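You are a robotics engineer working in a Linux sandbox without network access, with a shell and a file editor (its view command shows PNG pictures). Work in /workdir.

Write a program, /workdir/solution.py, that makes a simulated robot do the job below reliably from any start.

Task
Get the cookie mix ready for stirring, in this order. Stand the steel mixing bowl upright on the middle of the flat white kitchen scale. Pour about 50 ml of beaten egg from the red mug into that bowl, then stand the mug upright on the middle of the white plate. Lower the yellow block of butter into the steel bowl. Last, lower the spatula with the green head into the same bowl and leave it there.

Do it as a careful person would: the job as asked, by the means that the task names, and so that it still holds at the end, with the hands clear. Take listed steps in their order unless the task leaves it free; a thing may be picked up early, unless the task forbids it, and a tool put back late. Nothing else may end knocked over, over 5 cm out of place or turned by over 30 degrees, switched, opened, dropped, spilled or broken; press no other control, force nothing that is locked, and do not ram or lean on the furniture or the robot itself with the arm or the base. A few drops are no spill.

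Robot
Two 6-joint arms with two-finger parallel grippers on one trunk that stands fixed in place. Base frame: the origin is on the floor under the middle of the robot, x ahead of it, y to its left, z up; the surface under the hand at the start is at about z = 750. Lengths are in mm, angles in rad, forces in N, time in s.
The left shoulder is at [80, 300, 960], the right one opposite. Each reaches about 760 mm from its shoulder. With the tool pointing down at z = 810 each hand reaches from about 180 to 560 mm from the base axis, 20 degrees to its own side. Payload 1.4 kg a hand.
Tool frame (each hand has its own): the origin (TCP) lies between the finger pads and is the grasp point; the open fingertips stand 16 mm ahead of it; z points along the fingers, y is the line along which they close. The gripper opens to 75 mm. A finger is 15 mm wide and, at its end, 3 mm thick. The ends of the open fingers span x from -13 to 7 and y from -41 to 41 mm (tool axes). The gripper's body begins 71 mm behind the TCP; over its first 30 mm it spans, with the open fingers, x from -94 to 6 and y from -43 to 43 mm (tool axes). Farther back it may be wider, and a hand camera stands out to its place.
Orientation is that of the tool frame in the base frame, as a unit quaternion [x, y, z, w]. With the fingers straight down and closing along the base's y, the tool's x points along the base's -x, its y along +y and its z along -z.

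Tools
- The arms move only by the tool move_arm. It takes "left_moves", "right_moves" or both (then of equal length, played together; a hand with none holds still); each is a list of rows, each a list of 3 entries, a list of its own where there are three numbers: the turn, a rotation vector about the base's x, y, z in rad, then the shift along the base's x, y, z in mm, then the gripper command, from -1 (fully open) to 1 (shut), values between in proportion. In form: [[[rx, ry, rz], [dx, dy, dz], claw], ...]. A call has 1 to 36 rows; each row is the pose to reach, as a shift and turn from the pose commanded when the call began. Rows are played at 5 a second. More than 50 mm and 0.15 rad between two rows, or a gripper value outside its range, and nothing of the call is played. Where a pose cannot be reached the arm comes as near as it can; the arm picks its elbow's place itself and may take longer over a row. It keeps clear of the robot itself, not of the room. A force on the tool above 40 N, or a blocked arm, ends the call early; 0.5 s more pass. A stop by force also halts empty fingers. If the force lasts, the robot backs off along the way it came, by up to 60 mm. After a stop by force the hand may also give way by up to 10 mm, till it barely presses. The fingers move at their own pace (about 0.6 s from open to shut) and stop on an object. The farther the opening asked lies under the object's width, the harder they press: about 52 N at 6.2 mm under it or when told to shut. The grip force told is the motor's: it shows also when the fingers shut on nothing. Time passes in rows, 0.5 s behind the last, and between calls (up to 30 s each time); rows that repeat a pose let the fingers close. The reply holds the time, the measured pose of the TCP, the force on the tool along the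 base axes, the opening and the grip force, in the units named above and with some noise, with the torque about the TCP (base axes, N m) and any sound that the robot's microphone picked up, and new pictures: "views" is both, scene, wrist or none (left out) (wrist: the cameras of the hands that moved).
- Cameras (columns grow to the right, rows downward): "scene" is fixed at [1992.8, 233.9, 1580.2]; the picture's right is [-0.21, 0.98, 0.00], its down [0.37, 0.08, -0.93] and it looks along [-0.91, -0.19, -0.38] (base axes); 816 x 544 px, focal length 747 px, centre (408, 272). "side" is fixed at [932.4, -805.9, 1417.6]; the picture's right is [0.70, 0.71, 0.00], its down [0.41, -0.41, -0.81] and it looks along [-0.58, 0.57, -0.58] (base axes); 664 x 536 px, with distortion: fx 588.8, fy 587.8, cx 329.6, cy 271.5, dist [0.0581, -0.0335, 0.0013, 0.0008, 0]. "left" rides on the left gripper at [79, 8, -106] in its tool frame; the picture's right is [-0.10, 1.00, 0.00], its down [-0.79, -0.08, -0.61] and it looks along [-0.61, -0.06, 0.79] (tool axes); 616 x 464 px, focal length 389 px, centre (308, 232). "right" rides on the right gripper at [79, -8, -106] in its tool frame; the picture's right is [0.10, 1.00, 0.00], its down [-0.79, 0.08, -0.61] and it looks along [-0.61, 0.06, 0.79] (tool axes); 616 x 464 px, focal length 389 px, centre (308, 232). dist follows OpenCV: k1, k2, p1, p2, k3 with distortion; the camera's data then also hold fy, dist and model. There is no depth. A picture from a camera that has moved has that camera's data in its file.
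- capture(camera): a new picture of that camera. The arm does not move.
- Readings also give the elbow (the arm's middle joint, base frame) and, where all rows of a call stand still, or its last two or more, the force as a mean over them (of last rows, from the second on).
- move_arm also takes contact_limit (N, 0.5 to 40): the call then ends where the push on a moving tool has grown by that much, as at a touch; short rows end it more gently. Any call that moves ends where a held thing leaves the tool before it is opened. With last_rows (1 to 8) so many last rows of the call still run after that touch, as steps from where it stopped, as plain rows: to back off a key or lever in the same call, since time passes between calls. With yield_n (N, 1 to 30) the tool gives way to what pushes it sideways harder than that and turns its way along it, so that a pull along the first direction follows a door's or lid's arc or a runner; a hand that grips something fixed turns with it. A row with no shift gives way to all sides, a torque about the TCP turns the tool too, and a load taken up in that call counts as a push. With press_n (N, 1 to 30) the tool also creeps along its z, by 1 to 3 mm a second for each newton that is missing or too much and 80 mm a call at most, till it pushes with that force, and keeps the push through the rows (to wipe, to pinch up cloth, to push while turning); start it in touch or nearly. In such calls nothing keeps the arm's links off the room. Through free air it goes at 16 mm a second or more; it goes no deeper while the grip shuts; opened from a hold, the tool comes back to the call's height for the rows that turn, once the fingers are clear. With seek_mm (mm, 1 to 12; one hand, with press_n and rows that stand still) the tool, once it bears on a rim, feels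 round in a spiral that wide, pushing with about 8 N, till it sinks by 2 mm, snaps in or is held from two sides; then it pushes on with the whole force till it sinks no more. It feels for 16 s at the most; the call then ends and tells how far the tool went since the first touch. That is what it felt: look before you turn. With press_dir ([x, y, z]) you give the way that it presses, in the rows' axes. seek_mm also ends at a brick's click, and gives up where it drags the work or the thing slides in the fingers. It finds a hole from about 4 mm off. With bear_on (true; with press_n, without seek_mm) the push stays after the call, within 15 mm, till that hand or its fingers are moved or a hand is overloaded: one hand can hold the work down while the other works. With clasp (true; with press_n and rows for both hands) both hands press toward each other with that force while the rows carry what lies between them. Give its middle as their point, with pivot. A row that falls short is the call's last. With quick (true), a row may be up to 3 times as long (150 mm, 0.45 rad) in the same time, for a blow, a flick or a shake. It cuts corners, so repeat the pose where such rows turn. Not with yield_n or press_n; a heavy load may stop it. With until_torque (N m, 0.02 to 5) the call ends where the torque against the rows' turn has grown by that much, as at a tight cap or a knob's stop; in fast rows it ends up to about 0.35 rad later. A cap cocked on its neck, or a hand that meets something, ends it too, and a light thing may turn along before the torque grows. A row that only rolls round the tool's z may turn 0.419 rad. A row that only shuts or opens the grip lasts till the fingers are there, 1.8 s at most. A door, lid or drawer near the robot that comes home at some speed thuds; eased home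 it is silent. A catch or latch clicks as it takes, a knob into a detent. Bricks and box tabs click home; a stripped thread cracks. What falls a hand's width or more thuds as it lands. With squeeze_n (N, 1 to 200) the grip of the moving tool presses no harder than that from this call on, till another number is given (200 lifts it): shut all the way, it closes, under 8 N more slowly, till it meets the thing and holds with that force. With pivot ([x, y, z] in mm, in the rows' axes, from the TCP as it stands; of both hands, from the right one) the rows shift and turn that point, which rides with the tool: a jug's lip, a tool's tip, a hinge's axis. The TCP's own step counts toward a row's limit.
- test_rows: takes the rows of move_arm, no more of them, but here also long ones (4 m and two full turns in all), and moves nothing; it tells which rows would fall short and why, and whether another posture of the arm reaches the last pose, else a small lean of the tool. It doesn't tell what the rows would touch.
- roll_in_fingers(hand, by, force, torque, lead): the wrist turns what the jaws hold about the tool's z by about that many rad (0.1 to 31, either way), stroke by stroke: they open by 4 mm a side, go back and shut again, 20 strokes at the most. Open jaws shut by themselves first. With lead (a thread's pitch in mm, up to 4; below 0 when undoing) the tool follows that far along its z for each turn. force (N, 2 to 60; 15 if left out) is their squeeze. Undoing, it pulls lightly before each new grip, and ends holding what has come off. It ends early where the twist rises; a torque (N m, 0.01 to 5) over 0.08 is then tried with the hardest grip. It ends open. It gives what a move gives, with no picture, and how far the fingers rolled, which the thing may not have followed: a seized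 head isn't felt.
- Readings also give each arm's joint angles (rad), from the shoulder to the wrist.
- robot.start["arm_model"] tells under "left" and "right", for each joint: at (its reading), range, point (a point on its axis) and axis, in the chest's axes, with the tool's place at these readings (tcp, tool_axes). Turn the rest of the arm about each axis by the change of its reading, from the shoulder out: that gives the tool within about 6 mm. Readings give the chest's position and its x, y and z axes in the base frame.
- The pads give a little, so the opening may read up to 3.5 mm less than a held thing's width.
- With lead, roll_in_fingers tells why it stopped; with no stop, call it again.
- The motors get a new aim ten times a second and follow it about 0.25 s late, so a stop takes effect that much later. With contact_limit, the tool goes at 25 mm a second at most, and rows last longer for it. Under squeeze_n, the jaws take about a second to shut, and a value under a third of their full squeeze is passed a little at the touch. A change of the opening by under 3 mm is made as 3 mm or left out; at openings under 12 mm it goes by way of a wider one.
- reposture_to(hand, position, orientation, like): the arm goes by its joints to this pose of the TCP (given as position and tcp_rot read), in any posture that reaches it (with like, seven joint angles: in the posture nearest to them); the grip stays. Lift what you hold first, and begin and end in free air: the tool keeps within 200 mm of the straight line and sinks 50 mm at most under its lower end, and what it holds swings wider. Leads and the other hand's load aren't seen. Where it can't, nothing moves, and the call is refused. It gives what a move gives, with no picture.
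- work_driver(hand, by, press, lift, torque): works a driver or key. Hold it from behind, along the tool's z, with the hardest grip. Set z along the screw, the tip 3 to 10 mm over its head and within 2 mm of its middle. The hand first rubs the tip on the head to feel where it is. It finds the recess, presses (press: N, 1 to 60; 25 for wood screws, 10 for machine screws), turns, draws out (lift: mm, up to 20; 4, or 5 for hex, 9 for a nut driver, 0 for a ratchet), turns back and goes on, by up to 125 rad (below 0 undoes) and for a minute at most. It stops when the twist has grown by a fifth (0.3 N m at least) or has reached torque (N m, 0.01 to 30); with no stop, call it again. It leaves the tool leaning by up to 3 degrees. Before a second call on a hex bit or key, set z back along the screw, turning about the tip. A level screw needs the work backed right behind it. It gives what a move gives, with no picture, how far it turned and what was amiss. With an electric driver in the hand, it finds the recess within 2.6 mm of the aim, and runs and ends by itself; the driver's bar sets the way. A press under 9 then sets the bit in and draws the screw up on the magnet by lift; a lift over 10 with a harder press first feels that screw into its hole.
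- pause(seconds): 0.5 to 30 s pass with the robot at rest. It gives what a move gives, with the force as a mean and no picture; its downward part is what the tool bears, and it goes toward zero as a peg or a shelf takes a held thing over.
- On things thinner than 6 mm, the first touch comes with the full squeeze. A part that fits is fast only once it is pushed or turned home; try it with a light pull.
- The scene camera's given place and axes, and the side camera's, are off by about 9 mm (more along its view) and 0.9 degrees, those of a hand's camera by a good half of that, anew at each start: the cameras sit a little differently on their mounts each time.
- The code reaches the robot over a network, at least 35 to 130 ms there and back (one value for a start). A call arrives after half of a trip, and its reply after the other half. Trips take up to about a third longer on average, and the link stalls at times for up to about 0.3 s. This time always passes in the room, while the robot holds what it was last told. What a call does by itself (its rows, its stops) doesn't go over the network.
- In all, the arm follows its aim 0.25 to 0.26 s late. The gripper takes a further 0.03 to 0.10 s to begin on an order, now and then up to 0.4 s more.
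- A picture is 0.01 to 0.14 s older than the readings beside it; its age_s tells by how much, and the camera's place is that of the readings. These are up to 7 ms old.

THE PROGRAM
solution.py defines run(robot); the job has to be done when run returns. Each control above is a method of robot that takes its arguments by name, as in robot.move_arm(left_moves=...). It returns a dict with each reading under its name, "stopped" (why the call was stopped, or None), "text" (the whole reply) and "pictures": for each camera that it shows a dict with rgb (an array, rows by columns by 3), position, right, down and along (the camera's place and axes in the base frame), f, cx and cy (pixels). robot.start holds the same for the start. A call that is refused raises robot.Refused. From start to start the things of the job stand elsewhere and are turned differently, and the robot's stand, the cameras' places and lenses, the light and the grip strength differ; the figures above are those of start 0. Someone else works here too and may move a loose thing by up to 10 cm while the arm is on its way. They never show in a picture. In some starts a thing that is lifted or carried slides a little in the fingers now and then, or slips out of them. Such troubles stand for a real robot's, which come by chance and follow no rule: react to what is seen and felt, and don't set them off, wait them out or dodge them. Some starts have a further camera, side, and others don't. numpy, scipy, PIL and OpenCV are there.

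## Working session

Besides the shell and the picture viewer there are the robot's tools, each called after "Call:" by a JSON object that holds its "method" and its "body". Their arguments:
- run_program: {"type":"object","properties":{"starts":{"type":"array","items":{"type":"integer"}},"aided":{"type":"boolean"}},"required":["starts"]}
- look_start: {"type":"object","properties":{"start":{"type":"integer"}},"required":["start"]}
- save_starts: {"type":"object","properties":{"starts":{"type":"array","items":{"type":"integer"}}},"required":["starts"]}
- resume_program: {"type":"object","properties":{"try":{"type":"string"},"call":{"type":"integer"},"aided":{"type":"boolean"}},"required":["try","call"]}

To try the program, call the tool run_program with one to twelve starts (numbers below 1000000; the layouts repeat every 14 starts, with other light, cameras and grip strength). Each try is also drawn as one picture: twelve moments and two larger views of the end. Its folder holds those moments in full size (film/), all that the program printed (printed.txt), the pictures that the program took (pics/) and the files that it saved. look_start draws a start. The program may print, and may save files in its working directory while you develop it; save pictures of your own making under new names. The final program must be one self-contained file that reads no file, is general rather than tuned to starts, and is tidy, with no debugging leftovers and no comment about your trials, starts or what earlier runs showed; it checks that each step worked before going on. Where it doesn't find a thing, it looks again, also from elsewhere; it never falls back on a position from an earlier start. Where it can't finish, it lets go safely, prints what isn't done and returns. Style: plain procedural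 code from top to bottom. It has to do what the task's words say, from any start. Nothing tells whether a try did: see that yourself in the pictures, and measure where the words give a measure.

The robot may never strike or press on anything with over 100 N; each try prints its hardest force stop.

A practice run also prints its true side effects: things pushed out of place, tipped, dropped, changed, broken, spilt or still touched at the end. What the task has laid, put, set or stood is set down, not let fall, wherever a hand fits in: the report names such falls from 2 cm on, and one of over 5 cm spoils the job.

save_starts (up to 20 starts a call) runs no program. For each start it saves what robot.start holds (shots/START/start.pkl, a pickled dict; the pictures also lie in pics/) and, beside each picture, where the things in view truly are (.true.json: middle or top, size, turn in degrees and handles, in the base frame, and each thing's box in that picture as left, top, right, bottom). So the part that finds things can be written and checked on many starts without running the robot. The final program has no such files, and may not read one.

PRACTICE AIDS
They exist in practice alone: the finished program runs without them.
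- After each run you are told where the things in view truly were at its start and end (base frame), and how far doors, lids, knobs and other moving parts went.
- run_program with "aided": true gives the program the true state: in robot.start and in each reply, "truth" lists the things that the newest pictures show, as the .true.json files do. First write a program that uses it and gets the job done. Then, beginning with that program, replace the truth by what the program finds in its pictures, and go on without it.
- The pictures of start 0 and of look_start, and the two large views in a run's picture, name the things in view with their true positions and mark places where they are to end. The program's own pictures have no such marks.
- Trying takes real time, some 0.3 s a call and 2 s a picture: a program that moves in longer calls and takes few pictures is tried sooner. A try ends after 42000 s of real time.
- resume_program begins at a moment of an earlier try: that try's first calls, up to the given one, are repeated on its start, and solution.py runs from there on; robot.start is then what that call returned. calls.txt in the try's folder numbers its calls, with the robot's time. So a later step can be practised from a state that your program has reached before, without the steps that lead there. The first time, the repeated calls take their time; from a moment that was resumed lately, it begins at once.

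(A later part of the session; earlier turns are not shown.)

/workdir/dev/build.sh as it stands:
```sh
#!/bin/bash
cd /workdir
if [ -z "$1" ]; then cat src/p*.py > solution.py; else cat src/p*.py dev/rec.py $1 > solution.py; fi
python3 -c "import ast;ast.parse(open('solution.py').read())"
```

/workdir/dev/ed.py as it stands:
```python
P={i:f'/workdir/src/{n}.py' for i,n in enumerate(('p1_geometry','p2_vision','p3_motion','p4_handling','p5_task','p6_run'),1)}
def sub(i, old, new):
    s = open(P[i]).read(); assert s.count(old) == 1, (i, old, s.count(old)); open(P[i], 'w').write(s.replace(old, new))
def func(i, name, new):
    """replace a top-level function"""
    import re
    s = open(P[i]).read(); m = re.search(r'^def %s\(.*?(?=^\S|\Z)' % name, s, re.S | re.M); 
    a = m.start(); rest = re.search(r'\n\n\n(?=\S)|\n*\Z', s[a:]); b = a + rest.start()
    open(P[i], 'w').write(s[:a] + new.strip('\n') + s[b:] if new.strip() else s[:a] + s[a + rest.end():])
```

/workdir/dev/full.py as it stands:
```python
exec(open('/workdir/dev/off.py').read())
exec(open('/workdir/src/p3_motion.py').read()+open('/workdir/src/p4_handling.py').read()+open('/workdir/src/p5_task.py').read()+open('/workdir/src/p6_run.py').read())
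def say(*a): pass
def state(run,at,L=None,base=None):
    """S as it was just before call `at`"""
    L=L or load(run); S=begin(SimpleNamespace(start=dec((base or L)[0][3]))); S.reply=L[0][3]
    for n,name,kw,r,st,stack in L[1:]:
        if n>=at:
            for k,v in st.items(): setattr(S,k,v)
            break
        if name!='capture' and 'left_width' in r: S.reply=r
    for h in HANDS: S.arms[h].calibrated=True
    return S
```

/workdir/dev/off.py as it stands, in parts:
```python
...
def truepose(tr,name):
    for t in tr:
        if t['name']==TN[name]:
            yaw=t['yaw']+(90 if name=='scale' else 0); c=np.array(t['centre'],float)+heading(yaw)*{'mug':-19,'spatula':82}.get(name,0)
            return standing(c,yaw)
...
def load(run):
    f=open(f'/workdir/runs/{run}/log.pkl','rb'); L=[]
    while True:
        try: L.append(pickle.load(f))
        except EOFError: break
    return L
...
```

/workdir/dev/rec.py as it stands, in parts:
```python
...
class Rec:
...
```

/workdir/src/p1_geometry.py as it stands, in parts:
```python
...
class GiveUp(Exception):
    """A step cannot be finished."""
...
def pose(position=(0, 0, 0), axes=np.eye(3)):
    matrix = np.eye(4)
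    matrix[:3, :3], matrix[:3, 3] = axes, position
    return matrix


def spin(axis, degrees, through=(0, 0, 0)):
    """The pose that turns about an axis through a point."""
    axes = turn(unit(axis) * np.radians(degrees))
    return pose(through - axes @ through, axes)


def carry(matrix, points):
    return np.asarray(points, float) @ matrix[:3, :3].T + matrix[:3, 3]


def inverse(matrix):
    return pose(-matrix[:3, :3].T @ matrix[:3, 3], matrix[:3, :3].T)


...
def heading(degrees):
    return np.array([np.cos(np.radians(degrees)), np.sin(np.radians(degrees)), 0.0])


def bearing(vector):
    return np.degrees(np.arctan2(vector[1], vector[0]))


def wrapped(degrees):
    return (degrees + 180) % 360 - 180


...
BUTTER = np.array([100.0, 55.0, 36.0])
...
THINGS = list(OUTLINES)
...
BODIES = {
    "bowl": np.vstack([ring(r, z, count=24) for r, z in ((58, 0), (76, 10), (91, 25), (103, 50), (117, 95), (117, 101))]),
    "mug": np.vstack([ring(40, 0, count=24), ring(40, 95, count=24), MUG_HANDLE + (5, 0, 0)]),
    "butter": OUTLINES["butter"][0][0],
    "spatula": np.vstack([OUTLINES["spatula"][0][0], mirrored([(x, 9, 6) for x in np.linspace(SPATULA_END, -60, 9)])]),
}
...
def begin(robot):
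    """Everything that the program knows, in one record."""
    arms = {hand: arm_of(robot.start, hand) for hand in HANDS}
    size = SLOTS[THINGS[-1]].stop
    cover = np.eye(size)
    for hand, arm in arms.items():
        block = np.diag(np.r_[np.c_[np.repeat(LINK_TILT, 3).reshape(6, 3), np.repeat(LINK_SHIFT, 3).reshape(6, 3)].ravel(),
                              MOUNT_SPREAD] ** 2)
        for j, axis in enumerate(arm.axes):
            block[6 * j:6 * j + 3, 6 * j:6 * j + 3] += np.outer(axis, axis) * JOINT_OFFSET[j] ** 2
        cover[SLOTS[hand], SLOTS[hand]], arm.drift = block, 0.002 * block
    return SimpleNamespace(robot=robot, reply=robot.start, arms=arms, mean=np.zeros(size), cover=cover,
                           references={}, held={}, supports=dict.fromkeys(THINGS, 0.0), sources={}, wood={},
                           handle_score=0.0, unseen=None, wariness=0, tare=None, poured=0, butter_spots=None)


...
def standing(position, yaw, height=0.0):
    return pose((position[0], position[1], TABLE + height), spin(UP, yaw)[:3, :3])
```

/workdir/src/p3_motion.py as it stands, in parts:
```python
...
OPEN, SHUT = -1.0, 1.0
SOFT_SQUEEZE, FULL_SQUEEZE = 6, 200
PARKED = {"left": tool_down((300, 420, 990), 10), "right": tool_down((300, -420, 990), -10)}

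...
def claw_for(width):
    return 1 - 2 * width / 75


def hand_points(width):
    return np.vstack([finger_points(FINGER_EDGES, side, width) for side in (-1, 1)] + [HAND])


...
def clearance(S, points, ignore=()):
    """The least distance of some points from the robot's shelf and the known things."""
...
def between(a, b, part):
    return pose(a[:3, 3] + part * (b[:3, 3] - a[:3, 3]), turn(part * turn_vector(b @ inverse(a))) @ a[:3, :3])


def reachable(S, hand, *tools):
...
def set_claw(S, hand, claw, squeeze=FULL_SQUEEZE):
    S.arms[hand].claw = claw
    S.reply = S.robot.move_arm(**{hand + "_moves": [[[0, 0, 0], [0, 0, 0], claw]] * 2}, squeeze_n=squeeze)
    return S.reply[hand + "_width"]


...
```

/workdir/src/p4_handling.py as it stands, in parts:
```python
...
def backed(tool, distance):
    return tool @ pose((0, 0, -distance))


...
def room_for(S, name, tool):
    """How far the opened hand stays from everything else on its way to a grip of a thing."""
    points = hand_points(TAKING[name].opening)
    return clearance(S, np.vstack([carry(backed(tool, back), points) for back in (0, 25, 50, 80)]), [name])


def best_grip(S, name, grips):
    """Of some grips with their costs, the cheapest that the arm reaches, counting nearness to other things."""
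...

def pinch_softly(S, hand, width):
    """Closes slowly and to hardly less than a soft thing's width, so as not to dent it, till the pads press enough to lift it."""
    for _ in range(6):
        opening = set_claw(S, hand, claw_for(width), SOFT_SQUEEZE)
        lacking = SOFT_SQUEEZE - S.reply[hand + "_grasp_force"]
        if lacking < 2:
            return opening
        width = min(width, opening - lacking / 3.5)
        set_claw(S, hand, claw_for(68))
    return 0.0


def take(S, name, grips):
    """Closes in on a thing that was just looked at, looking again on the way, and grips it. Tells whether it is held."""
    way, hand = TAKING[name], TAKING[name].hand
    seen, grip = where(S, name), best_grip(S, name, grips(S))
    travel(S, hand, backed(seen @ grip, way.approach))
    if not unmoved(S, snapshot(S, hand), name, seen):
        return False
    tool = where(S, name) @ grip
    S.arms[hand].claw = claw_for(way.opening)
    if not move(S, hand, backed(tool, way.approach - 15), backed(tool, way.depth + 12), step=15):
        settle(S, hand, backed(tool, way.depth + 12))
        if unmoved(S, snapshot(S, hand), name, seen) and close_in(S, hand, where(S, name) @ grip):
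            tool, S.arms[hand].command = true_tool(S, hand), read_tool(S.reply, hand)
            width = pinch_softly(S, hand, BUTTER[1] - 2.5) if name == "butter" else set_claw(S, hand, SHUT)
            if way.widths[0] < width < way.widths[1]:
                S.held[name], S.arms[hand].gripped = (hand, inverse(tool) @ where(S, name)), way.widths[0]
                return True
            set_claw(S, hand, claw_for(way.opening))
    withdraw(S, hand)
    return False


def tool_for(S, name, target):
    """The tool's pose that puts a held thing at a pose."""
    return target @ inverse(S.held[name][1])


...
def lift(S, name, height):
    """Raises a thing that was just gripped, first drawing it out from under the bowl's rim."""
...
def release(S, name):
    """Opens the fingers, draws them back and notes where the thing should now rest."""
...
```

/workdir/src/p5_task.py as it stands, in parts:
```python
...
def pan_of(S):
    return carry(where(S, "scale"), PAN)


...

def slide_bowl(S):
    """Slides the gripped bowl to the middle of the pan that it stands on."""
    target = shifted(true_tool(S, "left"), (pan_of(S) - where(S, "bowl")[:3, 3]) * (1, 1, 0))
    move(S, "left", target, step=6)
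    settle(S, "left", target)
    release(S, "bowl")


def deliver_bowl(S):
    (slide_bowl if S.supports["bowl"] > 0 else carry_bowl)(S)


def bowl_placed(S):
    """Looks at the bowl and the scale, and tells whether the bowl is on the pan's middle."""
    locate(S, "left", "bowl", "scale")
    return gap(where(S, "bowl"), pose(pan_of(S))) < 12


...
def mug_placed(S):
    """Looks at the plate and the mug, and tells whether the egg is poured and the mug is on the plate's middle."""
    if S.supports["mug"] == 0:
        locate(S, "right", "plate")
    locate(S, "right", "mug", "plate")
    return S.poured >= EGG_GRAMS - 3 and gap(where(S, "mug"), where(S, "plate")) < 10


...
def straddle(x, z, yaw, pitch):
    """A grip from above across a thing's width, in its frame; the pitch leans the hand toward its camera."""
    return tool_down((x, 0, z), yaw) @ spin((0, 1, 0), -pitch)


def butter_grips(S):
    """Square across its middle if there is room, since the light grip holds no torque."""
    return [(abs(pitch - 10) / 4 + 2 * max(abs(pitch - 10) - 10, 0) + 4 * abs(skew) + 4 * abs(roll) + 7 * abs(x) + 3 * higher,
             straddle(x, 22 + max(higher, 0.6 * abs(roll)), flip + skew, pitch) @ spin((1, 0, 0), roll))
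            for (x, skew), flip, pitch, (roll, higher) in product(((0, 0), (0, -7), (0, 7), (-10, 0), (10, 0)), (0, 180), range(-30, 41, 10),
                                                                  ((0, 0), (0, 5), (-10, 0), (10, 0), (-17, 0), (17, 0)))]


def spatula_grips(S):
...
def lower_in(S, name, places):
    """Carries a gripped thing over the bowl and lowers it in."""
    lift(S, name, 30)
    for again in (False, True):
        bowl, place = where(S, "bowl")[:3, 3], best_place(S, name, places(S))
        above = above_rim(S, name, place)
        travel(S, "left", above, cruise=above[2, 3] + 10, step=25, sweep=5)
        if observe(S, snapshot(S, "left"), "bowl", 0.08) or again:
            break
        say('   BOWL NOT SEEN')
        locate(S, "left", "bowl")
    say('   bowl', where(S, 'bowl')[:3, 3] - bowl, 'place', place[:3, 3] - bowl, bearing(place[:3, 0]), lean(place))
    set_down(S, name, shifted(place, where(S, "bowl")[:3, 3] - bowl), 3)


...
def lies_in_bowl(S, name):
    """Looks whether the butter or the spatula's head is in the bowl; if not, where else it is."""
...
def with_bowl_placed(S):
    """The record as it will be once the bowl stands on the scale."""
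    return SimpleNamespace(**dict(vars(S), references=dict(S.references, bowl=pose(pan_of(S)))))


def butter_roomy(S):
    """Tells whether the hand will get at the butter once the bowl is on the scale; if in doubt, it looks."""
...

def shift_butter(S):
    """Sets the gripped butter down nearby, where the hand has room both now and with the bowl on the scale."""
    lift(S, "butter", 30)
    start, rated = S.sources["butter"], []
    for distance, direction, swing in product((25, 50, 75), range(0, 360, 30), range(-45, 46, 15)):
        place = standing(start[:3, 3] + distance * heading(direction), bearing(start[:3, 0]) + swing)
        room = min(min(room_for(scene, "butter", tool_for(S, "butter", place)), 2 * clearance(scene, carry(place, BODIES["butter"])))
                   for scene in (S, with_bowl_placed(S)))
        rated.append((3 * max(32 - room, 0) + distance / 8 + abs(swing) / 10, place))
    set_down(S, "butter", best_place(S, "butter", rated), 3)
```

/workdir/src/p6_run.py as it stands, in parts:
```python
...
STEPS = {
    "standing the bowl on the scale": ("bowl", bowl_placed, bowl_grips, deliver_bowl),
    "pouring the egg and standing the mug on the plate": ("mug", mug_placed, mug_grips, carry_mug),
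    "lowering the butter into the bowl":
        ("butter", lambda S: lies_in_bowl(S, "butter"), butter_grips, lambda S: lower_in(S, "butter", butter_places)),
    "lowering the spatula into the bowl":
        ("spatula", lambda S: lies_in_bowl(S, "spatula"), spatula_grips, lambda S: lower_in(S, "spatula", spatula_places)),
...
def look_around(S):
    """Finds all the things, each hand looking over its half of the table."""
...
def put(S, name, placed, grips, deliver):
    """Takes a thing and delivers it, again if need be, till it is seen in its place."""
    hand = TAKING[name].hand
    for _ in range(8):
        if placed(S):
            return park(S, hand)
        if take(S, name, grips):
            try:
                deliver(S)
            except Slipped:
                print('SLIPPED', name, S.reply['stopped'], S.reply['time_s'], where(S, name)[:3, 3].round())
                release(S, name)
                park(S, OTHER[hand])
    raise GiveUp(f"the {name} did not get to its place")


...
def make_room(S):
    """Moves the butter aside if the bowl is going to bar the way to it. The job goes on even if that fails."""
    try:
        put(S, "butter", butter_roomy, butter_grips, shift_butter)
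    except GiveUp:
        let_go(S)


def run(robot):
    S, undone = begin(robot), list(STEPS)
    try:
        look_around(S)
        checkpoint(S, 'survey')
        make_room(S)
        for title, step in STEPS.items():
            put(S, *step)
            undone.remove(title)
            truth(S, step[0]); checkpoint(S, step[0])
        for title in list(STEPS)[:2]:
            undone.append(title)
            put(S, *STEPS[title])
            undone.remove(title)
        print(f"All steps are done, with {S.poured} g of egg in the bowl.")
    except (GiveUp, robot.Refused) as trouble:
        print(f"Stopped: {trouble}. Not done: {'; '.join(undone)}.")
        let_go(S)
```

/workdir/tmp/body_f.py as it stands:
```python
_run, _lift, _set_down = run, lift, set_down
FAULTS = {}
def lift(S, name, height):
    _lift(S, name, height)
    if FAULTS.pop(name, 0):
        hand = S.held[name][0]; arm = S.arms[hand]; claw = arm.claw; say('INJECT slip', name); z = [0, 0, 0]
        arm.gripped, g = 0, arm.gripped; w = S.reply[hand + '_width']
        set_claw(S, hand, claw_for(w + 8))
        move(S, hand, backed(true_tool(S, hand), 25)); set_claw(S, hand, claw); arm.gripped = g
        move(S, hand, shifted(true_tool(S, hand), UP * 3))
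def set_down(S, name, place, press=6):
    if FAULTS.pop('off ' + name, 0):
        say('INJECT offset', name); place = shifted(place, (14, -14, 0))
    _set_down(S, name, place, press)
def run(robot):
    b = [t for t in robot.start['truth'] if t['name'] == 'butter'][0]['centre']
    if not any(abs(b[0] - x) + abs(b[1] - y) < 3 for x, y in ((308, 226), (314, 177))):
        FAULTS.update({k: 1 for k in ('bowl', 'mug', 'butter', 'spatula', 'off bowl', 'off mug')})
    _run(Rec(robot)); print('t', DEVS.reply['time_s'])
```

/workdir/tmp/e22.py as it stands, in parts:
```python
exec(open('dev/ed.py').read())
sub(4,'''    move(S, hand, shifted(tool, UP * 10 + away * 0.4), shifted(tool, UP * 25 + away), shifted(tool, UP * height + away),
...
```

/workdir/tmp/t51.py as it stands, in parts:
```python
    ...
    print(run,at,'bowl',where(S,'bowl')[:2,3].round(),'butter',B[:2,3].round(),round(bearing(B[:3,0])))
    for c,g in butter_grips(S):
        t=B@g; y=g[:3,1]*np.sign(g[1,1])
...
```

```bash
cd /workdir; cp -r src tmp/src_ctx5; cat > tmp/e60.py <<'E'
exec(open('dev/ed.py').read())
func(4,'pinch_softly','''
def pinch_softly(S, hand, width):
    """Closes slowly, a little farther each time, till the pads press enough to lift a soft thing but not to dent it."""
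    for _ in range(8):
        set_claw(S, hand, claw_for(width + 7))
        opening = set_claw(S, hand, claw_for(width), SOFT_SQUEEZE)
        lacking = SOFT_SQUEEZE - S.reply[hand + "_grasp_force"]
        if lacking < 1.5:
            return opening
        width = min(width, opening - lacking / PAD_STIFFNESS)
    return 0.0
''')
sub(3,'SOFT_SQUEEZE, FULL_SQUEEZE = 6, 200\n','SOFT_SQUEEZE, FULL_SQUEEZE, PAD_STIFFNESS = 6, 200, 3.5\n')
sub(4,'pinch_softly(S, hand, BUTTER[1] - 2.5)','pinch_softly(S, hand, BUTTER[1] + 1)')
func(5,'butter_grips','''
def butter_grips(S):
    """Across its middle and square to it if there is room; the other grips serve only to slide it."""
    return [(abs(pitch - 10) / 4 + 2 * max(abs(pitch - 10) - 10, 0) + 6 * abs(roll) + 30 * (x != 0) + abs(x) / 2 + 3 * higher,
             straddle(x, 22 + max(higher, 0.6 * abs(roll)), flip, pitch) @ spin((1, 0, 0), roll))
            for x, flip, pitch, (roll, higher) in product(range(-30, 31, 15), (0, 180), range(-30, 41, 10),
                                                          ((0, 0), (0, 5), (-10, 0), (10, 0), (-17, 0), (17, 0)))]
''')
func(5,'shift_butter','''
def shift_butter(S):
    """Slides the gripped butter to where a grip across its middle has room, both now and with the bowl on the scale."""
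    start, rated = where(S, "butter"), []
    middle = straddle(0, 22, 180 * (S.held["butter"][1][0, 0] > 0), 10)
    for distance, direction, swing in product((25, 50, 75), range(0, 360, 30), range(-45, 46, 15)):
        place = standing(start[:3, 3] + distance * heading(direction), bearing(start[:3, 0]) + swing)
        room = min(min(room_for(scene, "butter", place @ middle), 2 * clearance(scene, carry(place, BODIES["butter"])))
                   for scene in (S, with_bowl_placed(S)))
        passage = min(clearance(S, np.vstack([carry(way, BODIES["butter"]), carry(tool_for(S, "butter", way), hand_points(68))]))
                      for way in (between(start, place, 0.5), place))
        rated.append((3 * max(32 - room, 0) + 6 * max(12 - passage, 0) + distance / 8 + abs(swing) / 5, place))
    for _, place in sorted(rated, key=lambda entry: entry[0]):
        if reachable(S, "left", tool_for(S, "butter", place), place @ middle, backed(place @ middle, 100)):
            return set_down(S, "butter", place, 3)
    raise GiveUp("there is no room to take the butter")


def deliver_butter(S):
    """The light grip holds no torque, so only one that is square and in the middle may carry the butter."""
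    tool = inverse(S.held["butter"][1])
    if abs(tool[0, 3]) > 8 or abs(tool[2, 1]) > 0.1 or S.reply["left_width"] > BUTTER[1]:
        shift_butter(S)
    else:
        lower_in(S, "butter", butter_places)
''')
sub(5,'''    lift(S, name, 30)
    for again''','''    lift(S, name, 30)
    if S.reply["left_grasp_force"] < 3.5:
        return set_down(S, name, S.sources[name], 3)
    for again''')
sub(6,'''    "lowering the butter into the bowl":
        ("butter", lambda S: lies_in_bowl(S, "butter"), butter_grips, lambda S: lower_in(S, "butter", butter_places)),
''','''    "lowering the butter into the bowl": ("butter", lambda S: lies_in_bowl(S, "butter"), butter_grips, deliver_butter),
''')
func(5,'slide_bowl',''); func(5,'deliver_bowl','')
sub(6,'bowl_grips, deliver_bowl','bowl_grips, carry_bowl')
sub(5,'pose(pan_of(S))) < 12','pose(pan_of(S))) < S.tolerances["bowl"]')
sub(5,'where(S, "plate")) < 10','where(S, "plate")) < S.tolerances["mug"]')
sub(1,'''handle_score=0.0, unseen=None, wariness=0, tare=None, poured=0, butter_spots=None)''','''tolerances=dict.fromkeys(THINGS, 8.0), handle_score=0.0, unseen=None, wariness=0,
                           tare=None, poured=0, butter_spots=None)''')
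sub(6,'''        if take(S, name, grips):
            try:''','''        if take(S, name, grips):
            S.tolerances[name] += 2.5
            try:''')
sub(6,'''            undone.append(title)
''','''            undone.append(title)
            S.tolerances[STEPS[title][0]] += 6
''')
E
python3 tmp/e60.py && cat > tmp/t53.py <<'E'
exec(open('/workdir/dev/full.py').read())
import json
S0=state('012_start8',197)
def locate(*a): pass
def set_down(S,n,p,k): global got; got=p
for k in range(14):
    tr=json.load(open(glob.glob(f'/workdir/shots/{k}/pics/*scene.true.json')[0])); tr=tr if isinstance(tr,list) else tr['things']
    S=S0; S.held={}; S.mean[:]=0; S.references={n:truepose(tr,n) for n in THINGS}
    t0=time.time(); ok=butter_roomy(S); out=[k,ok]
    if not ok:
        where0=where(S,'butter'); g=best_grip(S,'butter',butter_grips(S)); out+=['first room',round(room_for(S,'butter',where0@g)),g[:3,3].round(),g[:3,1].round(2)]
        S.held={'butter':('left',inverse(g))}; _w=where
        def where(S,n): return where0 if n=='butter' else _w(S,n)
        t0=time.time(); shift_butter(S); where=_w; S.held={}; S.references['butter']=got
        out+=['shift',(got-where0)[:2,3].round(),round(wrapped(bearing(got[:3,0])-bearing(where0[:3,0]))),round(time.time()-t0,1),butter_roomy(S)]
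    later=with_bowl_placed(S); t0=time.time(); g=best_grip(later,'butter',butter_grips(S))
    out+=['| room',round(room_for(later,'butter',where(S,'butter')@g)),'at',g[:3,3].round(),'yaw',round(bearing(-g[:3,0])),'pitch',round(np.degrees(np.arcsin(-g[2,0]))),'roll',round(np.degrees(np.arcsin(g[2,1]))),round(time.time()-t0,1)]
    print(*out)
E
python3 tmp/t53.py
```

```text
0 True | room 20 at [ 0.  0. 22.] yaw 0 pitch -10 roll 0 0.4
1 False first room 18 [ 0.  0. 22.] [0. 1. 0.] shift [ 0. 25.] 30 0.9 True | room 38 at [ 0.  0. 22.] yaw 0 pitch 10 roll 0 0.4
2 True | room 12 at [ 0.  0. 22.] yaw 180 pitch 10 roll 0 0.4
3 True | room 15 at [ 0.  0. 27.] yaw 0 pitch 20 roll 0 0.4
4 True | room 15 at [ 0.  0. 22.] yaw 180 pitch -10 roll 0 0.4
5 True | room 26 at [ 0.  0. 22.] yaw 180 pitch 10 roll 0 0.4
6 True | room 16 at [ 0.  0. 22.] yaw 0 pitch 30 roll 0 0.4
7 True | room 19 at [ 0.  0. 22.] yaw 0 pitch 0 roll 0 0.4
8 True | room 24 at [ 0.  0. 22.] yaw 0 pitch -10 roll 0 0.4
9 False first room 13 [ 0.  0. 27.] [0. 1. 0.] shift [-25.  43.] 45 0.9 True | room 34 at [ 0.  0. 22.] yaw 0 pitch 10 roll 0 0.4
10 True | room 20 at [ 0.  0. 22.] yaw 0 pitch -10 roll 0 0.4
11 False first room 13 [ 0.  0. 22.] [-0. -1.  0.] shift [ 0. 75.] 0 0.9 True | room 36 at [ 0.  0. 22.] yaw 180 pitch 10 roll 0 0.4
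12 True | room 24 at [ 0.  0. 22.] yaw 0 pitch 10 roll 0 0.4
13 True | room 20 at [ 0.  0. 22.] yaw 180 pitch 20 roll 0 0.4
```

```bash
cd /workdir; dev/build.sh tmp/body_f.py; cat dev/rep.py
```

```text
# short report of runs: rep.py prefix
import sys,glob,re,os
for d in sorted(glob.glob(f'/workdir/runs/{sys.argv[1]}*'),key=lambda s:int(s.split('start')[-1])):
    T=open(d+'/out.txt').read().split('\n')
    disp=[float(l.split()[2]) for l in T if l.startswith('   display')]
    print('==',os.path.basename(d),'survey',*[l.split()[2] for l in T if 'CHECKPOINT survey' in l],'pour',' '.join(f'{float(l.split()[2]):.0f}:{l.split()[3]}' for l in T if 'POUR' in l and l.split()[3]!='0'),'| illegible',sum(x<0.65 for x in disp),'/',len(disp),'| spots',*[l.split()[2] for l in T if l.startswith('   spots')],'| grips',*['/'.join(l.split()[-2:]) for l in T if ('take/set_claw' in l or 'softly/set_claw' in l)])
    n=''
    for l in T:
        if l.startswith('  #'): n=l.split()[0]
        big=l.startswith('   held') and max(abs(float(x)) for x in re.findall(r'-?\d+\.\d*',l)[:2])>7
        if big or re.search('UNSEEN|NOT SEEN|SCALE NOT|held [a-z]+ False|tie False|stopped|MOVED',l) or (l.startswith('   unmoved') and float(l.split()[1])>6): print('    ',n,re.sub(r' +',' ',l.strip())[:200])
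```

Call:
{"method": "run_program", "body": {"starts": [2006,2013,2025], "aided": true}}

```text
start 2006: the program ran to its end; ended at 531 s after 396 calls; force stops 0; side effects: none; picture: runs/031_start2006/film.png
truly, at the start (base frame, mm): steel mixing bowl middle [570.0, 250.0, 801.0], turned -90.0 degrees; kitchen scale pan top [398.0, 100.0, 768.0], turned -90.0 degrees; mug middle [293.0, -89.0, 797.0], turned 49.0 degrees; side plate middle [387.0, -330.0, 761.0], turned -90.0 degrees; butter middle [320.0, 273.0, 768.0], turned -148.0 degrees; silicone spatula middle [380.0, 400.0, 756.0], turned 0.0 degrees; kitchen scale middle [380.0, 100.0, 759.0], turned -90.0 degrees; lid middle [570.0, 470.0, 853.0], turned -80.0 degrees; choc spread jar middle [570.0, 470.0, 805.0], turned -80.0 degrees; kitchen scale tare button middle [294.0, 45.0, 769.0], slid to -0.0 (shut 0.0, open 2.0); wooden spoon middle [680.0, -375.0, 758.0], turned 2.0 degrees; checked tea towel middle [679.0, -107.0, 752.0], its own corners [[620.0, -295.0, 751.0], [619.0, -294.0, 753.0], [874.0, -135.0, 753.0], [875.0, -136.0, 751.0]], 51% lying open; baking tray middle [700.0, -565.0, 759.0], turned 0.0 degrees; salt drum lid middle [814.0, 355.0, 928.0], turned -65.0 degrees; salt drum middle [814.0, 355.0, 840.0], turned -65.0 degrees
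truly, at the end (base frame, mm): steel mixing bowl middle [398.0, 97.0, 819.0], turned -96.0 degrees; kitchen scale pan top [398.0, 100.0, 768.0], turned -90.0 degrees; mug middle [405.0, -334.0, 802.0], turned -13.0 degrees; side plate middle [387.0, -330.0, 761.0], turned -90.0 degrees; butter middle [364.0, 77.0, 817.0], turned 137.0 degrees; silicone spatula middle [378.0, 169.0, 856.0], turned -38.0 degrees; lid middle [570.0, 470.0, 853.0], turned -80.0 degrees; choc spread jar middle [570.0, 470.0, 805.0], turned -80.0 degrees; teaspoon middle [350.0, 750.0, 757.0], turned -90.0 degrees; kitchen scale middle [380.0, 100.0, 759.0], turned -90.0 degrees; kitchen scale tare button middle [294.0, 45.0, 769.0], slid to -0.0 (shut 0.0, open 2.0); wooden spoon middle [680.0, -375.0, 758.0], turned 2.0 degrees
truly, parts that move: kitchen scale tare button slides from 0 (shut) to 2 (open) mm: -0 at the start, -0 to -0 on the way, -0 at the end
SLIPPED bowl None 60.3 [621. 236. 887.]
SLIPPED mug None 201.2 [ 270. -107.  806.]
poured 51 tare 933 tilt 75
SLIPPED butter None 399.7 [312. 272. 804.]
SLIPPED spatula None 479.9 [453. 399. 804.]
All steps are done, with 50 g of egg in the bowl.
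t 531.3

start 2013: the program ran to its end; ended at 343 s after 251 calls; force stops 0; side effects: none; picture: runs/031_start2013/film.png
truly, at the start (base frame, mm): steel mixing bowl middle [520.0, 150.0, 801.0], turned -90.0 degrees; kitchen scale pan top [348.0, 0.0, 768.0], turned -90.0 degrees; mug middle [314.0, -207.0, 797.0], turned -69.0 degrees; side plate middle [291.0, -425.0, 761.0], turned -73.0 degrees; butter middle [314.0, 177.0, 768.0], turned 150.0 degrees; silicone spatula middle [288.0, 361.0, 756.0], turned 156.0 degrees; lid middle [520.0, 370.0, 853.0], turned -80.0 degrees; choc spread jar middle [520.0, 370.0, 805.0], turned -80.0 degrees; checked tea towel middle [629.0, -207.0, 752.0], its own corners [[570.0, -395.0, 751.0], [569.0, -394.0, 753.0], [824.0, -235.0, 753.0], [825.0, -236.0, 751.0]], 51% lying open; kitchen scale tare button middle [244.0, -55.0, 769.0], slid to -0.0 (shut 0.0, open 2.0); kitchen scale middle [330.0, 0.0, 759.0], turned -90.0 degrees; wooden spoon middle [630.0, -475.0, 758.0], turned 2.0 degrees; teaspoon middle [300.0, 650.0, 757.0], turned -90.0 degrees; salt drum lid middle [764.0, 255.0, 928.0], turned -65.0 degrees; salt drum middle [764.0, 255.0, 840.0], turned -65.0 degrees; tablespoon middle [760.0, -406.0, 754.0], turned -174.0 degrees
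truly, at the end (base frame, mm): steel mixing bowl middle [346.0, -3.0, 819.0], turned -110.0 degrees; kitchen scale pan top [348.0, 0.0, 768.0], turned -90.0 degrees; mug middle [310.0, -427.0, 802.0], turned -16.0 degrees; side plate middle [291.0, -425.0, 761.0], turned -73.0 degrees; butter middle [380.0, 24.0, 818.0], turned 139.0 degrees; silicone spatula middle [373.0, -66.0, 853.0], turned 139.0 degrees; lid middle [520.0, 370.0, 853.0], turned -80.0 degrees; choc spread jar middle [520.0, 370.0, 805.0], turned -80.0 degrees; teaspoon middle [300.0, 650.0, 757.0], turned -90.0 degrees; wooden spoon middle [630.0, -475.0, 758.0], turned 2.0 degrees; kitchen scale tare button middle [244.0, -55.0, 769.0], slid to -0.0 (shut 0.0, open 2.0); dial middle [500.0, 745.0, 798.0], turned to 0.0 degrees (shut 0.0, open 355.0); kitchen timer middle [500.0, 745.0, 767.0], turned -75.0 degrees
truly, parts that move: kitchen scale tare button slides from 0 (shut) to 2 (open) mm: -0 at the start, -0 to -0 on the way, -0 at the end; dial turns from 0 (shut) to 355 (open) degrees: 0 at the start, 0 to 0 on the way, 0 at the end
poured 53 tare 933 tilt 73
All steps are done, with 52 g of egg in the bowl.
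t 343.2

start 2025: the program ran to its end; ended at 353 s after 249 calls; force stops 0; side effects: none; picture: runs/031_start2025/film.png
truly, at the start (base frame, mm): steel mixing bowl middle [520.0, 200.0, 801.0], turned -90.0 degrees; kitchen scale pan top [348.0, 50.0, 768.0], turned -90.0 degrees; mug middle [299.0, -165.0, 797.0], turned -106.0 degrees; side plate middle [302.0, -405.0, 761.0], turned 118.0 degrees; butter middle [308.0, 226.0, 768.0], turned 13.0 degrees; silicone spatula middle [349.0, 452.0, 756.0], turned 52.0 degrees; lid middle [520.0, 420.0, 853.0], turned -80.0 degrees; choc spread jar middle [520.0, 420.0, 805.0], turned -80.0 degrees; kitchen scale middle [330.0, 50.0, 759.0], turned -90.0 degrees; checked tea towel middle [629.0, -157.0, 752.0], its own corners [[570.0, -345.0, 751.0], [569.0, -344.0, 753.0], [824.0, -185.0, 753.0], [825.0, -186.0, 751.0]], 51% lying open; wooden spoon middle [630.0, -425.0, 758.0], turned 2.0 degrees; kitchen scale tare button middle [244.0, -5.0, 769.0], slid to -0.0 (shut 0.0, open 2.0); salt drum lid middle [764.0, 305.0, 928.0], turned -65.0 degrees; salt drum middle [764.0, 305.0, 840.0], turned -65.0 degrees; teaspoon middle [300.0, 700.0, 757.0], turned -90.0 degrees; tablespoon middle [760.0, -356.0, 754.0], turned -174.0 degrees
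truly, at the end (base frame, mm): steel mixing bowl middle [350.0, 45.0, 819.0], turned -113.0 degrees; kitchen scale pan top [348.0, 50.0, 768.0], turned -90.0 degrees; mug middle [287.0, -400.0, 802.0], turned 163.0 degrees; side plate middle [302.0, -405.0, 761.0], turned 118.0 degrees; butter middle [379.0, 77.0, 819.0], turned -40.0 degrees; silicone spatula middle [282.0, 68.0, 857.0], turned -50.0 degrees; lid middle [520.0, 420.0, 853.0], turned -80.0 degrees; choc spread jar middle [520.0, 420.0, 805.0], turned -80.0 degrees; teaspoon middle [300.0, 700.0, 757.0], turned -90.0 degrees; wooden spoon middle [630.0, -425.0, 758.0], turned 2.0 degrees; kitchen scale middle [330.0, 50.0, 759.0], turned -90.0 degrees
truly, parts that move: kitchen scale tare button slides from 0 (shut) to 2 (open) mm: -0 at the start, -0 to -0 on the way, -0 at the end; dial turns from 0 (shut) to 355 (open) degrees: 0 at the start, 0 to 0 on the way, 0 at the end
poured 52 tare 933 tilt 74
All steps are done, with 51 g of egg in the bowl.
t 353.0
```

```bash
cd /workdir; python3 dev/rep.py 031 | cut -c1-420; for r in runs/031_*; do echo $r; grep -E "pinch_softly|lift/move|set_down/set_down|shift_butter|OBSTR" $r/out.txt | awk '{for(i=1;i<=NF;i++) if($i=="w" && $(i+1)>44 && $(i+1)<57.5) printf "%s:%s/%s ", substr($2,index($2,"/")+1,5), $(i+1), $(i+2)} END {print ""}'; grep -c OBSTR $r/out.txt; done
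```

```text
== 031_start2006 survey 20 pour 69:21 74:47 75:50 | illegible 0 / 43 | spots 6498.0 3177.0 | grips 9.9/52.0 9.9/52.1 9.8/52.3 7.7/51.8 7.8/51.7 8.2/52.1 62.7/0.1 55.7/0.1 60.6/0.0 52.8/4.3 59.8/0.0 measured/one 62.7/0.0 55.8/0.0 60.8/0.0 54.1/1.7 60.2/0.0 52.6/5.3 15.2/52.3 15.0/52.2
     #302 #302 take/pinch_softly/set_claw l 2 t 391.8 [317.8, 274.8, 767.7] F [-1.5, -0.4, 0.8] w 51.8 7.7 stopped in row 2 (left hand): the held thing left the tool; the commanded pose is now the measured one
     #316 unmoved 88.2
== 031_start2013 survey 24 pour 65:3 70:31 74:47 75:52 | illegible 0 / 40 | spots 4896.0 5013.0 | grips 9.7/58.9 7.7/59.4 62.8/0.1 56.0/0.0 61.0/0.1 54.2/1.8 60.1/0.0 measured/one 15.3/59.1
     #29 unmoved 58.9
     #205 #205 take/pinch_softly/set_claw l 2 t 265.9 [343.0, 222.7, 772.0] F [0.7, -0.2, 0.3] w 51.8 7.1 stopped in row 2 (left hand): the held thing left the tool; the commanded pose is now the measured one
== 031_start2025 survey 22 pour 69:22 74:51 | illegible 0 / 31 | spots 5499.0 3429.0 | grips 62.9/0.1 56.0/0.2 60.9/0.1 54.2/1.4 60.3/0.0 52.5/5.1 9.9/51.9 7.2/52.1 62.6/0.0 56.5/0.1 61.5/0.0 54.8/0.5 60.6/0.1 52.5/5.4 15.1/52.1
     #178 held mug True [ 0.9 10.5 0.1] [20.1 -2.6 5.2]
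runs/031_start2006
pinch:55.7/0.1 pinch:52.8/4.3 pinch:51.8/7.7 lift/:51.8/7.4 lift/:52.8/0.1 pinch:55.8/0.0 pinch:54.1/1.7 pinch:52.6/5.3 lift/:52.6/4.4 set_d:52.6/4.4 set_d:52.6/4.2 
0
runs/031_start2013
pinch:56.0/0.0 pinch:54.2/1.8 pinch:51.8/7.1 lift/:51.8/7.1 set_d:51.8/7.5 set_d:51.8/7.3 
0
runs/031_start2025
pinch:56.0/0.2 pinch:54.2/1.4 pinch:52.5/5.1 set_d:52.5/4.3 set_d:52.5/4.6 pinch:56.5/0.1 pinch:54.8/0.5 pinch:52.5/5.4 lift/:52.5/4.9 set_d:52.5/5.5 set_d:52.5/5.1 
0
```

View /workdir/runs/031_start2013/film.png

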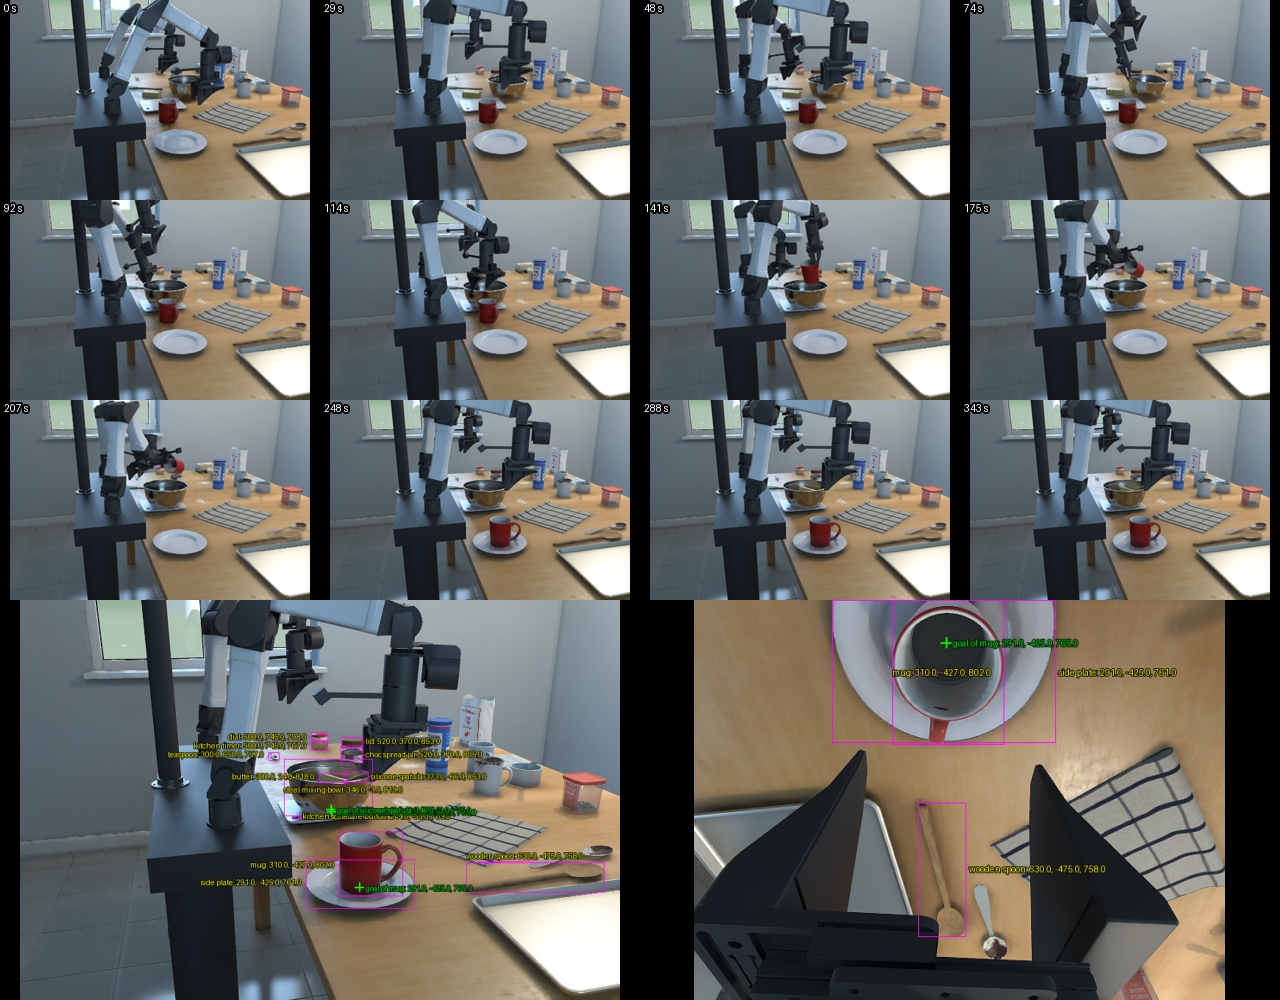

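```bash
cd /workdir; cat > tmp/body_m.py <<'E'
_shift = shift_butter
def shift_butter(S):
    g = inverse(S.held['butter'][1]); a = where(S, 'butter'); w = (S.reply['left_width'], S.reply['left_grasp_force'])
    _shift(S)
    print('shift', g[:3, 3].round(), g[:3, 1].round(2), w, 'by', (where(S, 'butter') - a)[:2, 3].round(), round(wrapped(bearing(where(S, 'butter')[:3, 0]) - bearing(a[:3, 0]))))
def run(robot):
    S = begin(Rec(robot)); look_around(S); make_room(S)
    locate(S, 'left', 'butter'); print('roomy', butter_roomy(S), take(S, 'butter', butter_grips), S.reply['left_width'], S.reply['left_grasp_force'])
    if S.held: release(S, 'butter')
E
dev/build.sh tmp/body_m.py
```

```text
(no output)
```

Call:
{"method": "run_program", "body": {"starts": [25,2027,2041,2017], "aided": true}}

```text
start 25: the program ran to its end; ended at 93 s after 60 calls; force stops 0; side effects: none; picture: runs/032_start25/film.png
truly, at the start (base frame, mm): steel mixing bowl middle [520.0, 150.0, 801.0], turned -90.0 degrees; kitchen scale pan top [348.0, 0.0, 768.0], turned -90.0 degrees; mug middle [314.0, -207.0, 797.0], turned -69.0 degrees; side plate middle [291.0, -425.0, 761.0], turned -73.0 degrees; butter middle [314.0, 177.0, 768.0], turned 150.0 degrees; silicone spatula middle [288.0, 361.0, 756.0], turned 156.0 degrees; lid middle [520.0, 370.0, 853.0], turned -80.0 degrees; choc spread jar middle [520.0, 370.0, 805.0], turned -80.0 degrees; checked tea towel middle [629.0, -207.0, 752.0], its own corners [[570.0, -395.0, 751.0], [569.0, -394.0, 753.0], [824.0, -235.0, 753.0], [825.0, -236.0, 751.0]], 51% lying open; kitchen scale tare button middle [244.0, -55.0, 769.0], slid to -0.0 (shut 0.0, open 2.0); kitchen scale middle [330.0, 0.0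, 759.0], turned -90.0 degrees; wooden spoon middle [630.0, -475.0, 758.0], turned 2.0 degrees; teaspoon middle [300.0, 650.0, 757.0], turned -90.0 degrees; salt drum lid middle [764.0, 255.0, 928.0], turned -65.0 degrees; salt drum middle [764.0, 255.0, 840.0], turned -65.0 degrees; tablespoon middle [760.0, -406.0, 754.0], turned -174.0 degrees
truly, at the end (base frame, mm): steel mixing bowl middle [520.0, 150.0, 801.0], turned -90.0 degrees; kitchen scale pan top [348.0, 0.0, 768.0], turned -90.0 degrees; mug middle [314.0, -207.0, 797.0], turned -69.0 degrees; side plate middle [291.0, -425.0, 761.0], turned -73.0 degrees; butter middle [312.0, 250.0, 768.0], turned 149.0 degrees; silicone spatula middle [288.0, 361.0, 756.0], turned 156.0 degrees; lid middle [520.0, 370.0, 853.0], turned -80.0 degrees; choc spread jar middle [520.0, 370.0, 805.0], turned -80.0 degrees; kitchen scale middle [330.0, 0.0, 759.0], turned -90.0 degrees; kitchen scale tare button middle [244.0, -55.0, 769.0], slid to -0.0 (shut 0.0, open 2.0); teaspoon middle [300.0, 650.0, 757.0], turned -90.0 degrees; wooden spoon middle [630.0, -475.0, 758.0], turned 2.0 degrees
truly, parts that move: kitchen scale tare button slides from 0 (shut) to 2 (open) mm: -0 at the start, -0 to -0 on the way, -0 at the end; dial turns from 0 (shut) to 355 (open) degrees: 0 at the start, 0 to 0 on the way, 0 at the end
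shift [15.  0. 22.] [-0. -1.  0.] (52.6, 5.5) by [-3. 75.] 0
roomy True True 52.4 6.8

start 2027: the program ran to its end; ended at 100 s after 60 calls; force stops 0; side effects: none; picture: runs/032_start2027/film.png
truly, at the start (base frame, mm): steel mixing bowl middle [520.0, 150.0, 801.0], turned -90.0 degrees; kitchen scale pan top [348.0, 0.0, 768.0], turned -90.0 degrees; mug middle [314.0, -207.0, 797.0], turned -69.0 degrees; side plate middle [291.0, -425.0, 761.0], turned -73.0 degrees; butter middle [314.0, 177.0, 768.0], turned 150.0 degrees; silicone spatula middle [288.0, 361.0, 756.0], turned 156.0 degrees; lid middle [520.0, 370.0, 853.0], turned -80.0 degrees; choc spread jar middle [520.0, 370.0, 805.0], turned -80.0 degrees; checked tea towel middle [629.0, -207.0, 752.0], its own corners [[570.0, -395.0, 751.0], [569.0, -394.0, 753.0], [824.0, -235.0, 753.0], [825.0, -236.0, 751.0]], 51% lying open; kitchen scale tare button middle [244.0, -55.0, 769.0], slid to -0.0 (shut 0.0, open 2.0); kitchen scale middle [330.0, 0.0, 759.0], turned -90.0 degrees; wooden spoon middle [630.0, -475.0, 758.0], turned 2.0 degrees; teaspoon middle [300.0, 650.0, 757.0], turned -90.0 degrees; salt drum lid middle [764.0, 255.0, 928.0], turned -65.0 degrees; salt drum middle [764.0, 255.0, 840.0], turned -65.0 degrees; tablespoon middle [760.0, -406.0, 754.0], turned -174.0 degrees
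truly, at the end (base frame, mm): steel mixing bowl middle [520.0, 150.0, 801.0], turned -90.0 degrees; kitchen scale pan top [348.0, 0.0, 768.0], turned -90.0 degrees; mug middle [314.0, -207.0, 797.0], turned -69.0 degrees; side plate middle [291.0, -425.0, 761.0], turned -73.0 degrees; butter middle [290.0, 219.0, 768.0], turned 105.0 degrees; silicone spatula middle [288.0, 361.0, 756.0], turned 156.0 degrees; kitchen scale middle [330.0, 0.0, 759.0], turned -90.0 degrees; lid middle [520.0, 370.0, 853.0], turned -80.0 degrees; choc spread jar middle [520.0, 370.0, 805.0], turned -80.0 degrees; kitchen scale tare button middle [244.0, -55.0, 769.0], slid to -0.0 (shut 0.0, open 2.0); teaspoon middle [300.0, 650.0, 757.0], turned -90.0 degrees; wooden spoon middle [630.0, -475.0, 758.0], turned 2.0 degrees
truly, parts that move: kitchen scale tare button slides from 0 (shut) to 2 (open) mm: -0 at the start, -0 to -0 on the way, -0 at the end; dial turns from 0 (shut) to 355 (open) degrees: 0 at the start, 0 to 0 on the way, 0 at the end
shift [13. -0. 21.] [-0.01 -1.    0.  ] (52.0, 7.3) by [-25.  43.] -45
roomy True True 52.5 5.0

start 2041: the program ran to its end; ended at 82 s after 51 calls; force stops 0; side effects: none; picture: runs/032_start2041/film.png
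truly, at the start (base frame, mm): steel mixing bowl middle [520.0, 150.0, 801.0], turned -90.0 degrees; kitchen scale pan top [348.0, 0.0, 768.0], turned -90.0 degrees; mug middle [314.0, -207.0, 797.0], turned -69.0 degrees; side plate middle [291.0, -425.0, 761.0], turned -73.0 degrees; butter middle [314.0, 177.0, 768.0], turned 150.0 degrees; silicone spatula middle [288.0, 361.0, 756.0], turned 156.0 degrees; lid middle [520.0, 370.0, 853.0], turned -80.0 degrees; choc spread jar middle [520.0, 370.0, 805.0], turned -80.0 degrees; checked tea towel middle [629.0, -207.0, 752.0], its own corners [[570.0, -395.0, 751.0], [569.0, -394.0, 753.0], [824.0, -235.0, 753.0], [825.0, -236.0, 751.0]], 51% lying open; kitchen scale tare button middle [244.0, -55.0, 769.0], slid to -0.0 (shut 0.0, open 2.0); kitchen scale middle [330.0, 0.0, 759.0], turned -90.0 degrees; wooden spoon middle [630.0, -475.0, 758.0], turned 2.0 degrees; teaspoon middle [300.0, 650.0, 757.0], turned -90.0 degrees; salt drum lid middle [764.0, 255.0, 928.0], turned -65.0 degrees; salt drum middle [764.0, 255.0, 840.0], turned -65.0 degrees; tablespoon middle [760.0, -406.0, 754.0], turned -174.0 degrees
truly, at the end (base frame, mm): steel mixing bowl middle [520.0, 150.0, 801.0], turned -90.0 degrees; kitchen scale pan top [348.0, 0.0, 768.0], turned -90.0 degrees; mug middle [314.0, -207.0, 797.0], turned -69.0 degrees; side plate middle [291.0, -425.0, 761.0], turned -73.0 degrees; butter middle [372.0, 238.0, 768.0], turned 151.0 degrees; silicone spatula middle [288.0, 361.0, 756.0], turned 156.0 degrees; lid middle [520.0, 370.0, 853.0], turned -80.0 degrees; choc spread jar middle [520.0, 370.0, 805.0], turned -80.0 degrees; kitchen scale middle [330.0, 0.0, 759.0], turned -90.0 degrees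; kitchen scale tare button middle [244.0, -55.0, 769.0], slid to -0.0 (shut 0.0, open 2.0); teaspoon middle [300.0, 650.0, 757.0], turned -90.0 degrees; salt drum middle [764.0, 255.0, 840.0], turned -65.0 degrees; wooden spoon middle [630.0, -475.0, 758.0], turned 2.0 degrees; salt drum lid middle [764.0, 255.0, 928.0], turned -65.0 degrees
truly, parts that move: kitchen scale tare button slides from 0 (shut) to 2 (open) mm: -0 at the start, -0 to -0 on the way, -0 at the end; dial turns from 0 (shut) to 355 (open) degrees: 0 at the start, 0 to 0 on the way, 0 at the end
roomy True True 51.9 7.3

start 2017: the program ran to its end; ended at 96 s after 62 calls; force stops 0; side effects: none; picture: runs/032_start2017/film.png
truly, at the start (base frame, mm): steel mixing bowl middle [620.0, 200.0, 801.0], turned -90.0 degrees; kitchen scale pan top [448.0, 50.0, 768.0], turned -90.0 degrees; mug middle [331.0, -185.0, 797.0], turned -160.0 degrees; side plate middle [383.0, -399.0, 761.0], turned -124.0 degrees; butter middle [313.0, 194.0, 768.0], turned 4.0 degrees; silicone spatula middle [404.0, 422.0, 756.0], turned 8.0 degrees; lid middle [620.0, 420.0, 853.0], turned -80.0 degrees; choc spread jar middle [620.0, 420.0, 805.0], turned -80.0 degrees; kitchen scale middle [430.0, 50.0, 759.0], turned -90.0 degrees; kitchen scale tare button middle [344.0, -5.0, 769.0], slid to -0.0 (shut 0.0, open 2.0); checked tea towel middle [729.0, -157.0, 752.0], its own corners [[670.0, -345.0, 751.0], [669.0, -344.0, 753.0], [924.0, -185.0, 753.0], [925.0, -186.0, 751.0]], 51% lying open; wooden spoon middle [730.0, -425.0, 758.0], turned 2.0 degrees; teaspoon middle [400.0, 700.0, 757.0], turned -90.0 degrees
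truly, at the end (base frame, mm): steel mixing bowl middle [620.0, 200.0, 801.0], turned -90.0 degrees; kitchen scale pan top [448.0, 50.0, 768.0], turned -90.0 degrees; mug middle [331.0, -185.0, 797.0], turned -160.0 degrees; side plate middle [383.0, -399.0, 761.0], turned -124.0 degrees; butter middle [342.0, 238.0, 768.0], turned 19.0 degrees; silicone spatula middle [404.0, 422.0, 756.0], turned 8.0 degrees; kitchen scale middle [430.0, 50.0, 759.0], turned -90.0 degrees; kitchen scale tare button middle [344.0, -5.0, 769.0], slid to -0.0 (shut 0.0, open 2.0); lid middle [620.0, 420.0, 853.0], turned -80.0 degrees; choc spread jar middle [620.0, 420.0, 805.0], turned -80.0 degrees
truly, parts that move: kitchen scale tare button slides from 0 (shut) to 2 (open) mm: -0 at the start, -0 to -0 on the way, -0 at the end
shift [ 0. -0. 22.] [0. 1. 0.] (51.8, 6.7) by [30. 43.] 15
roomy True True 52.4 5.5
```

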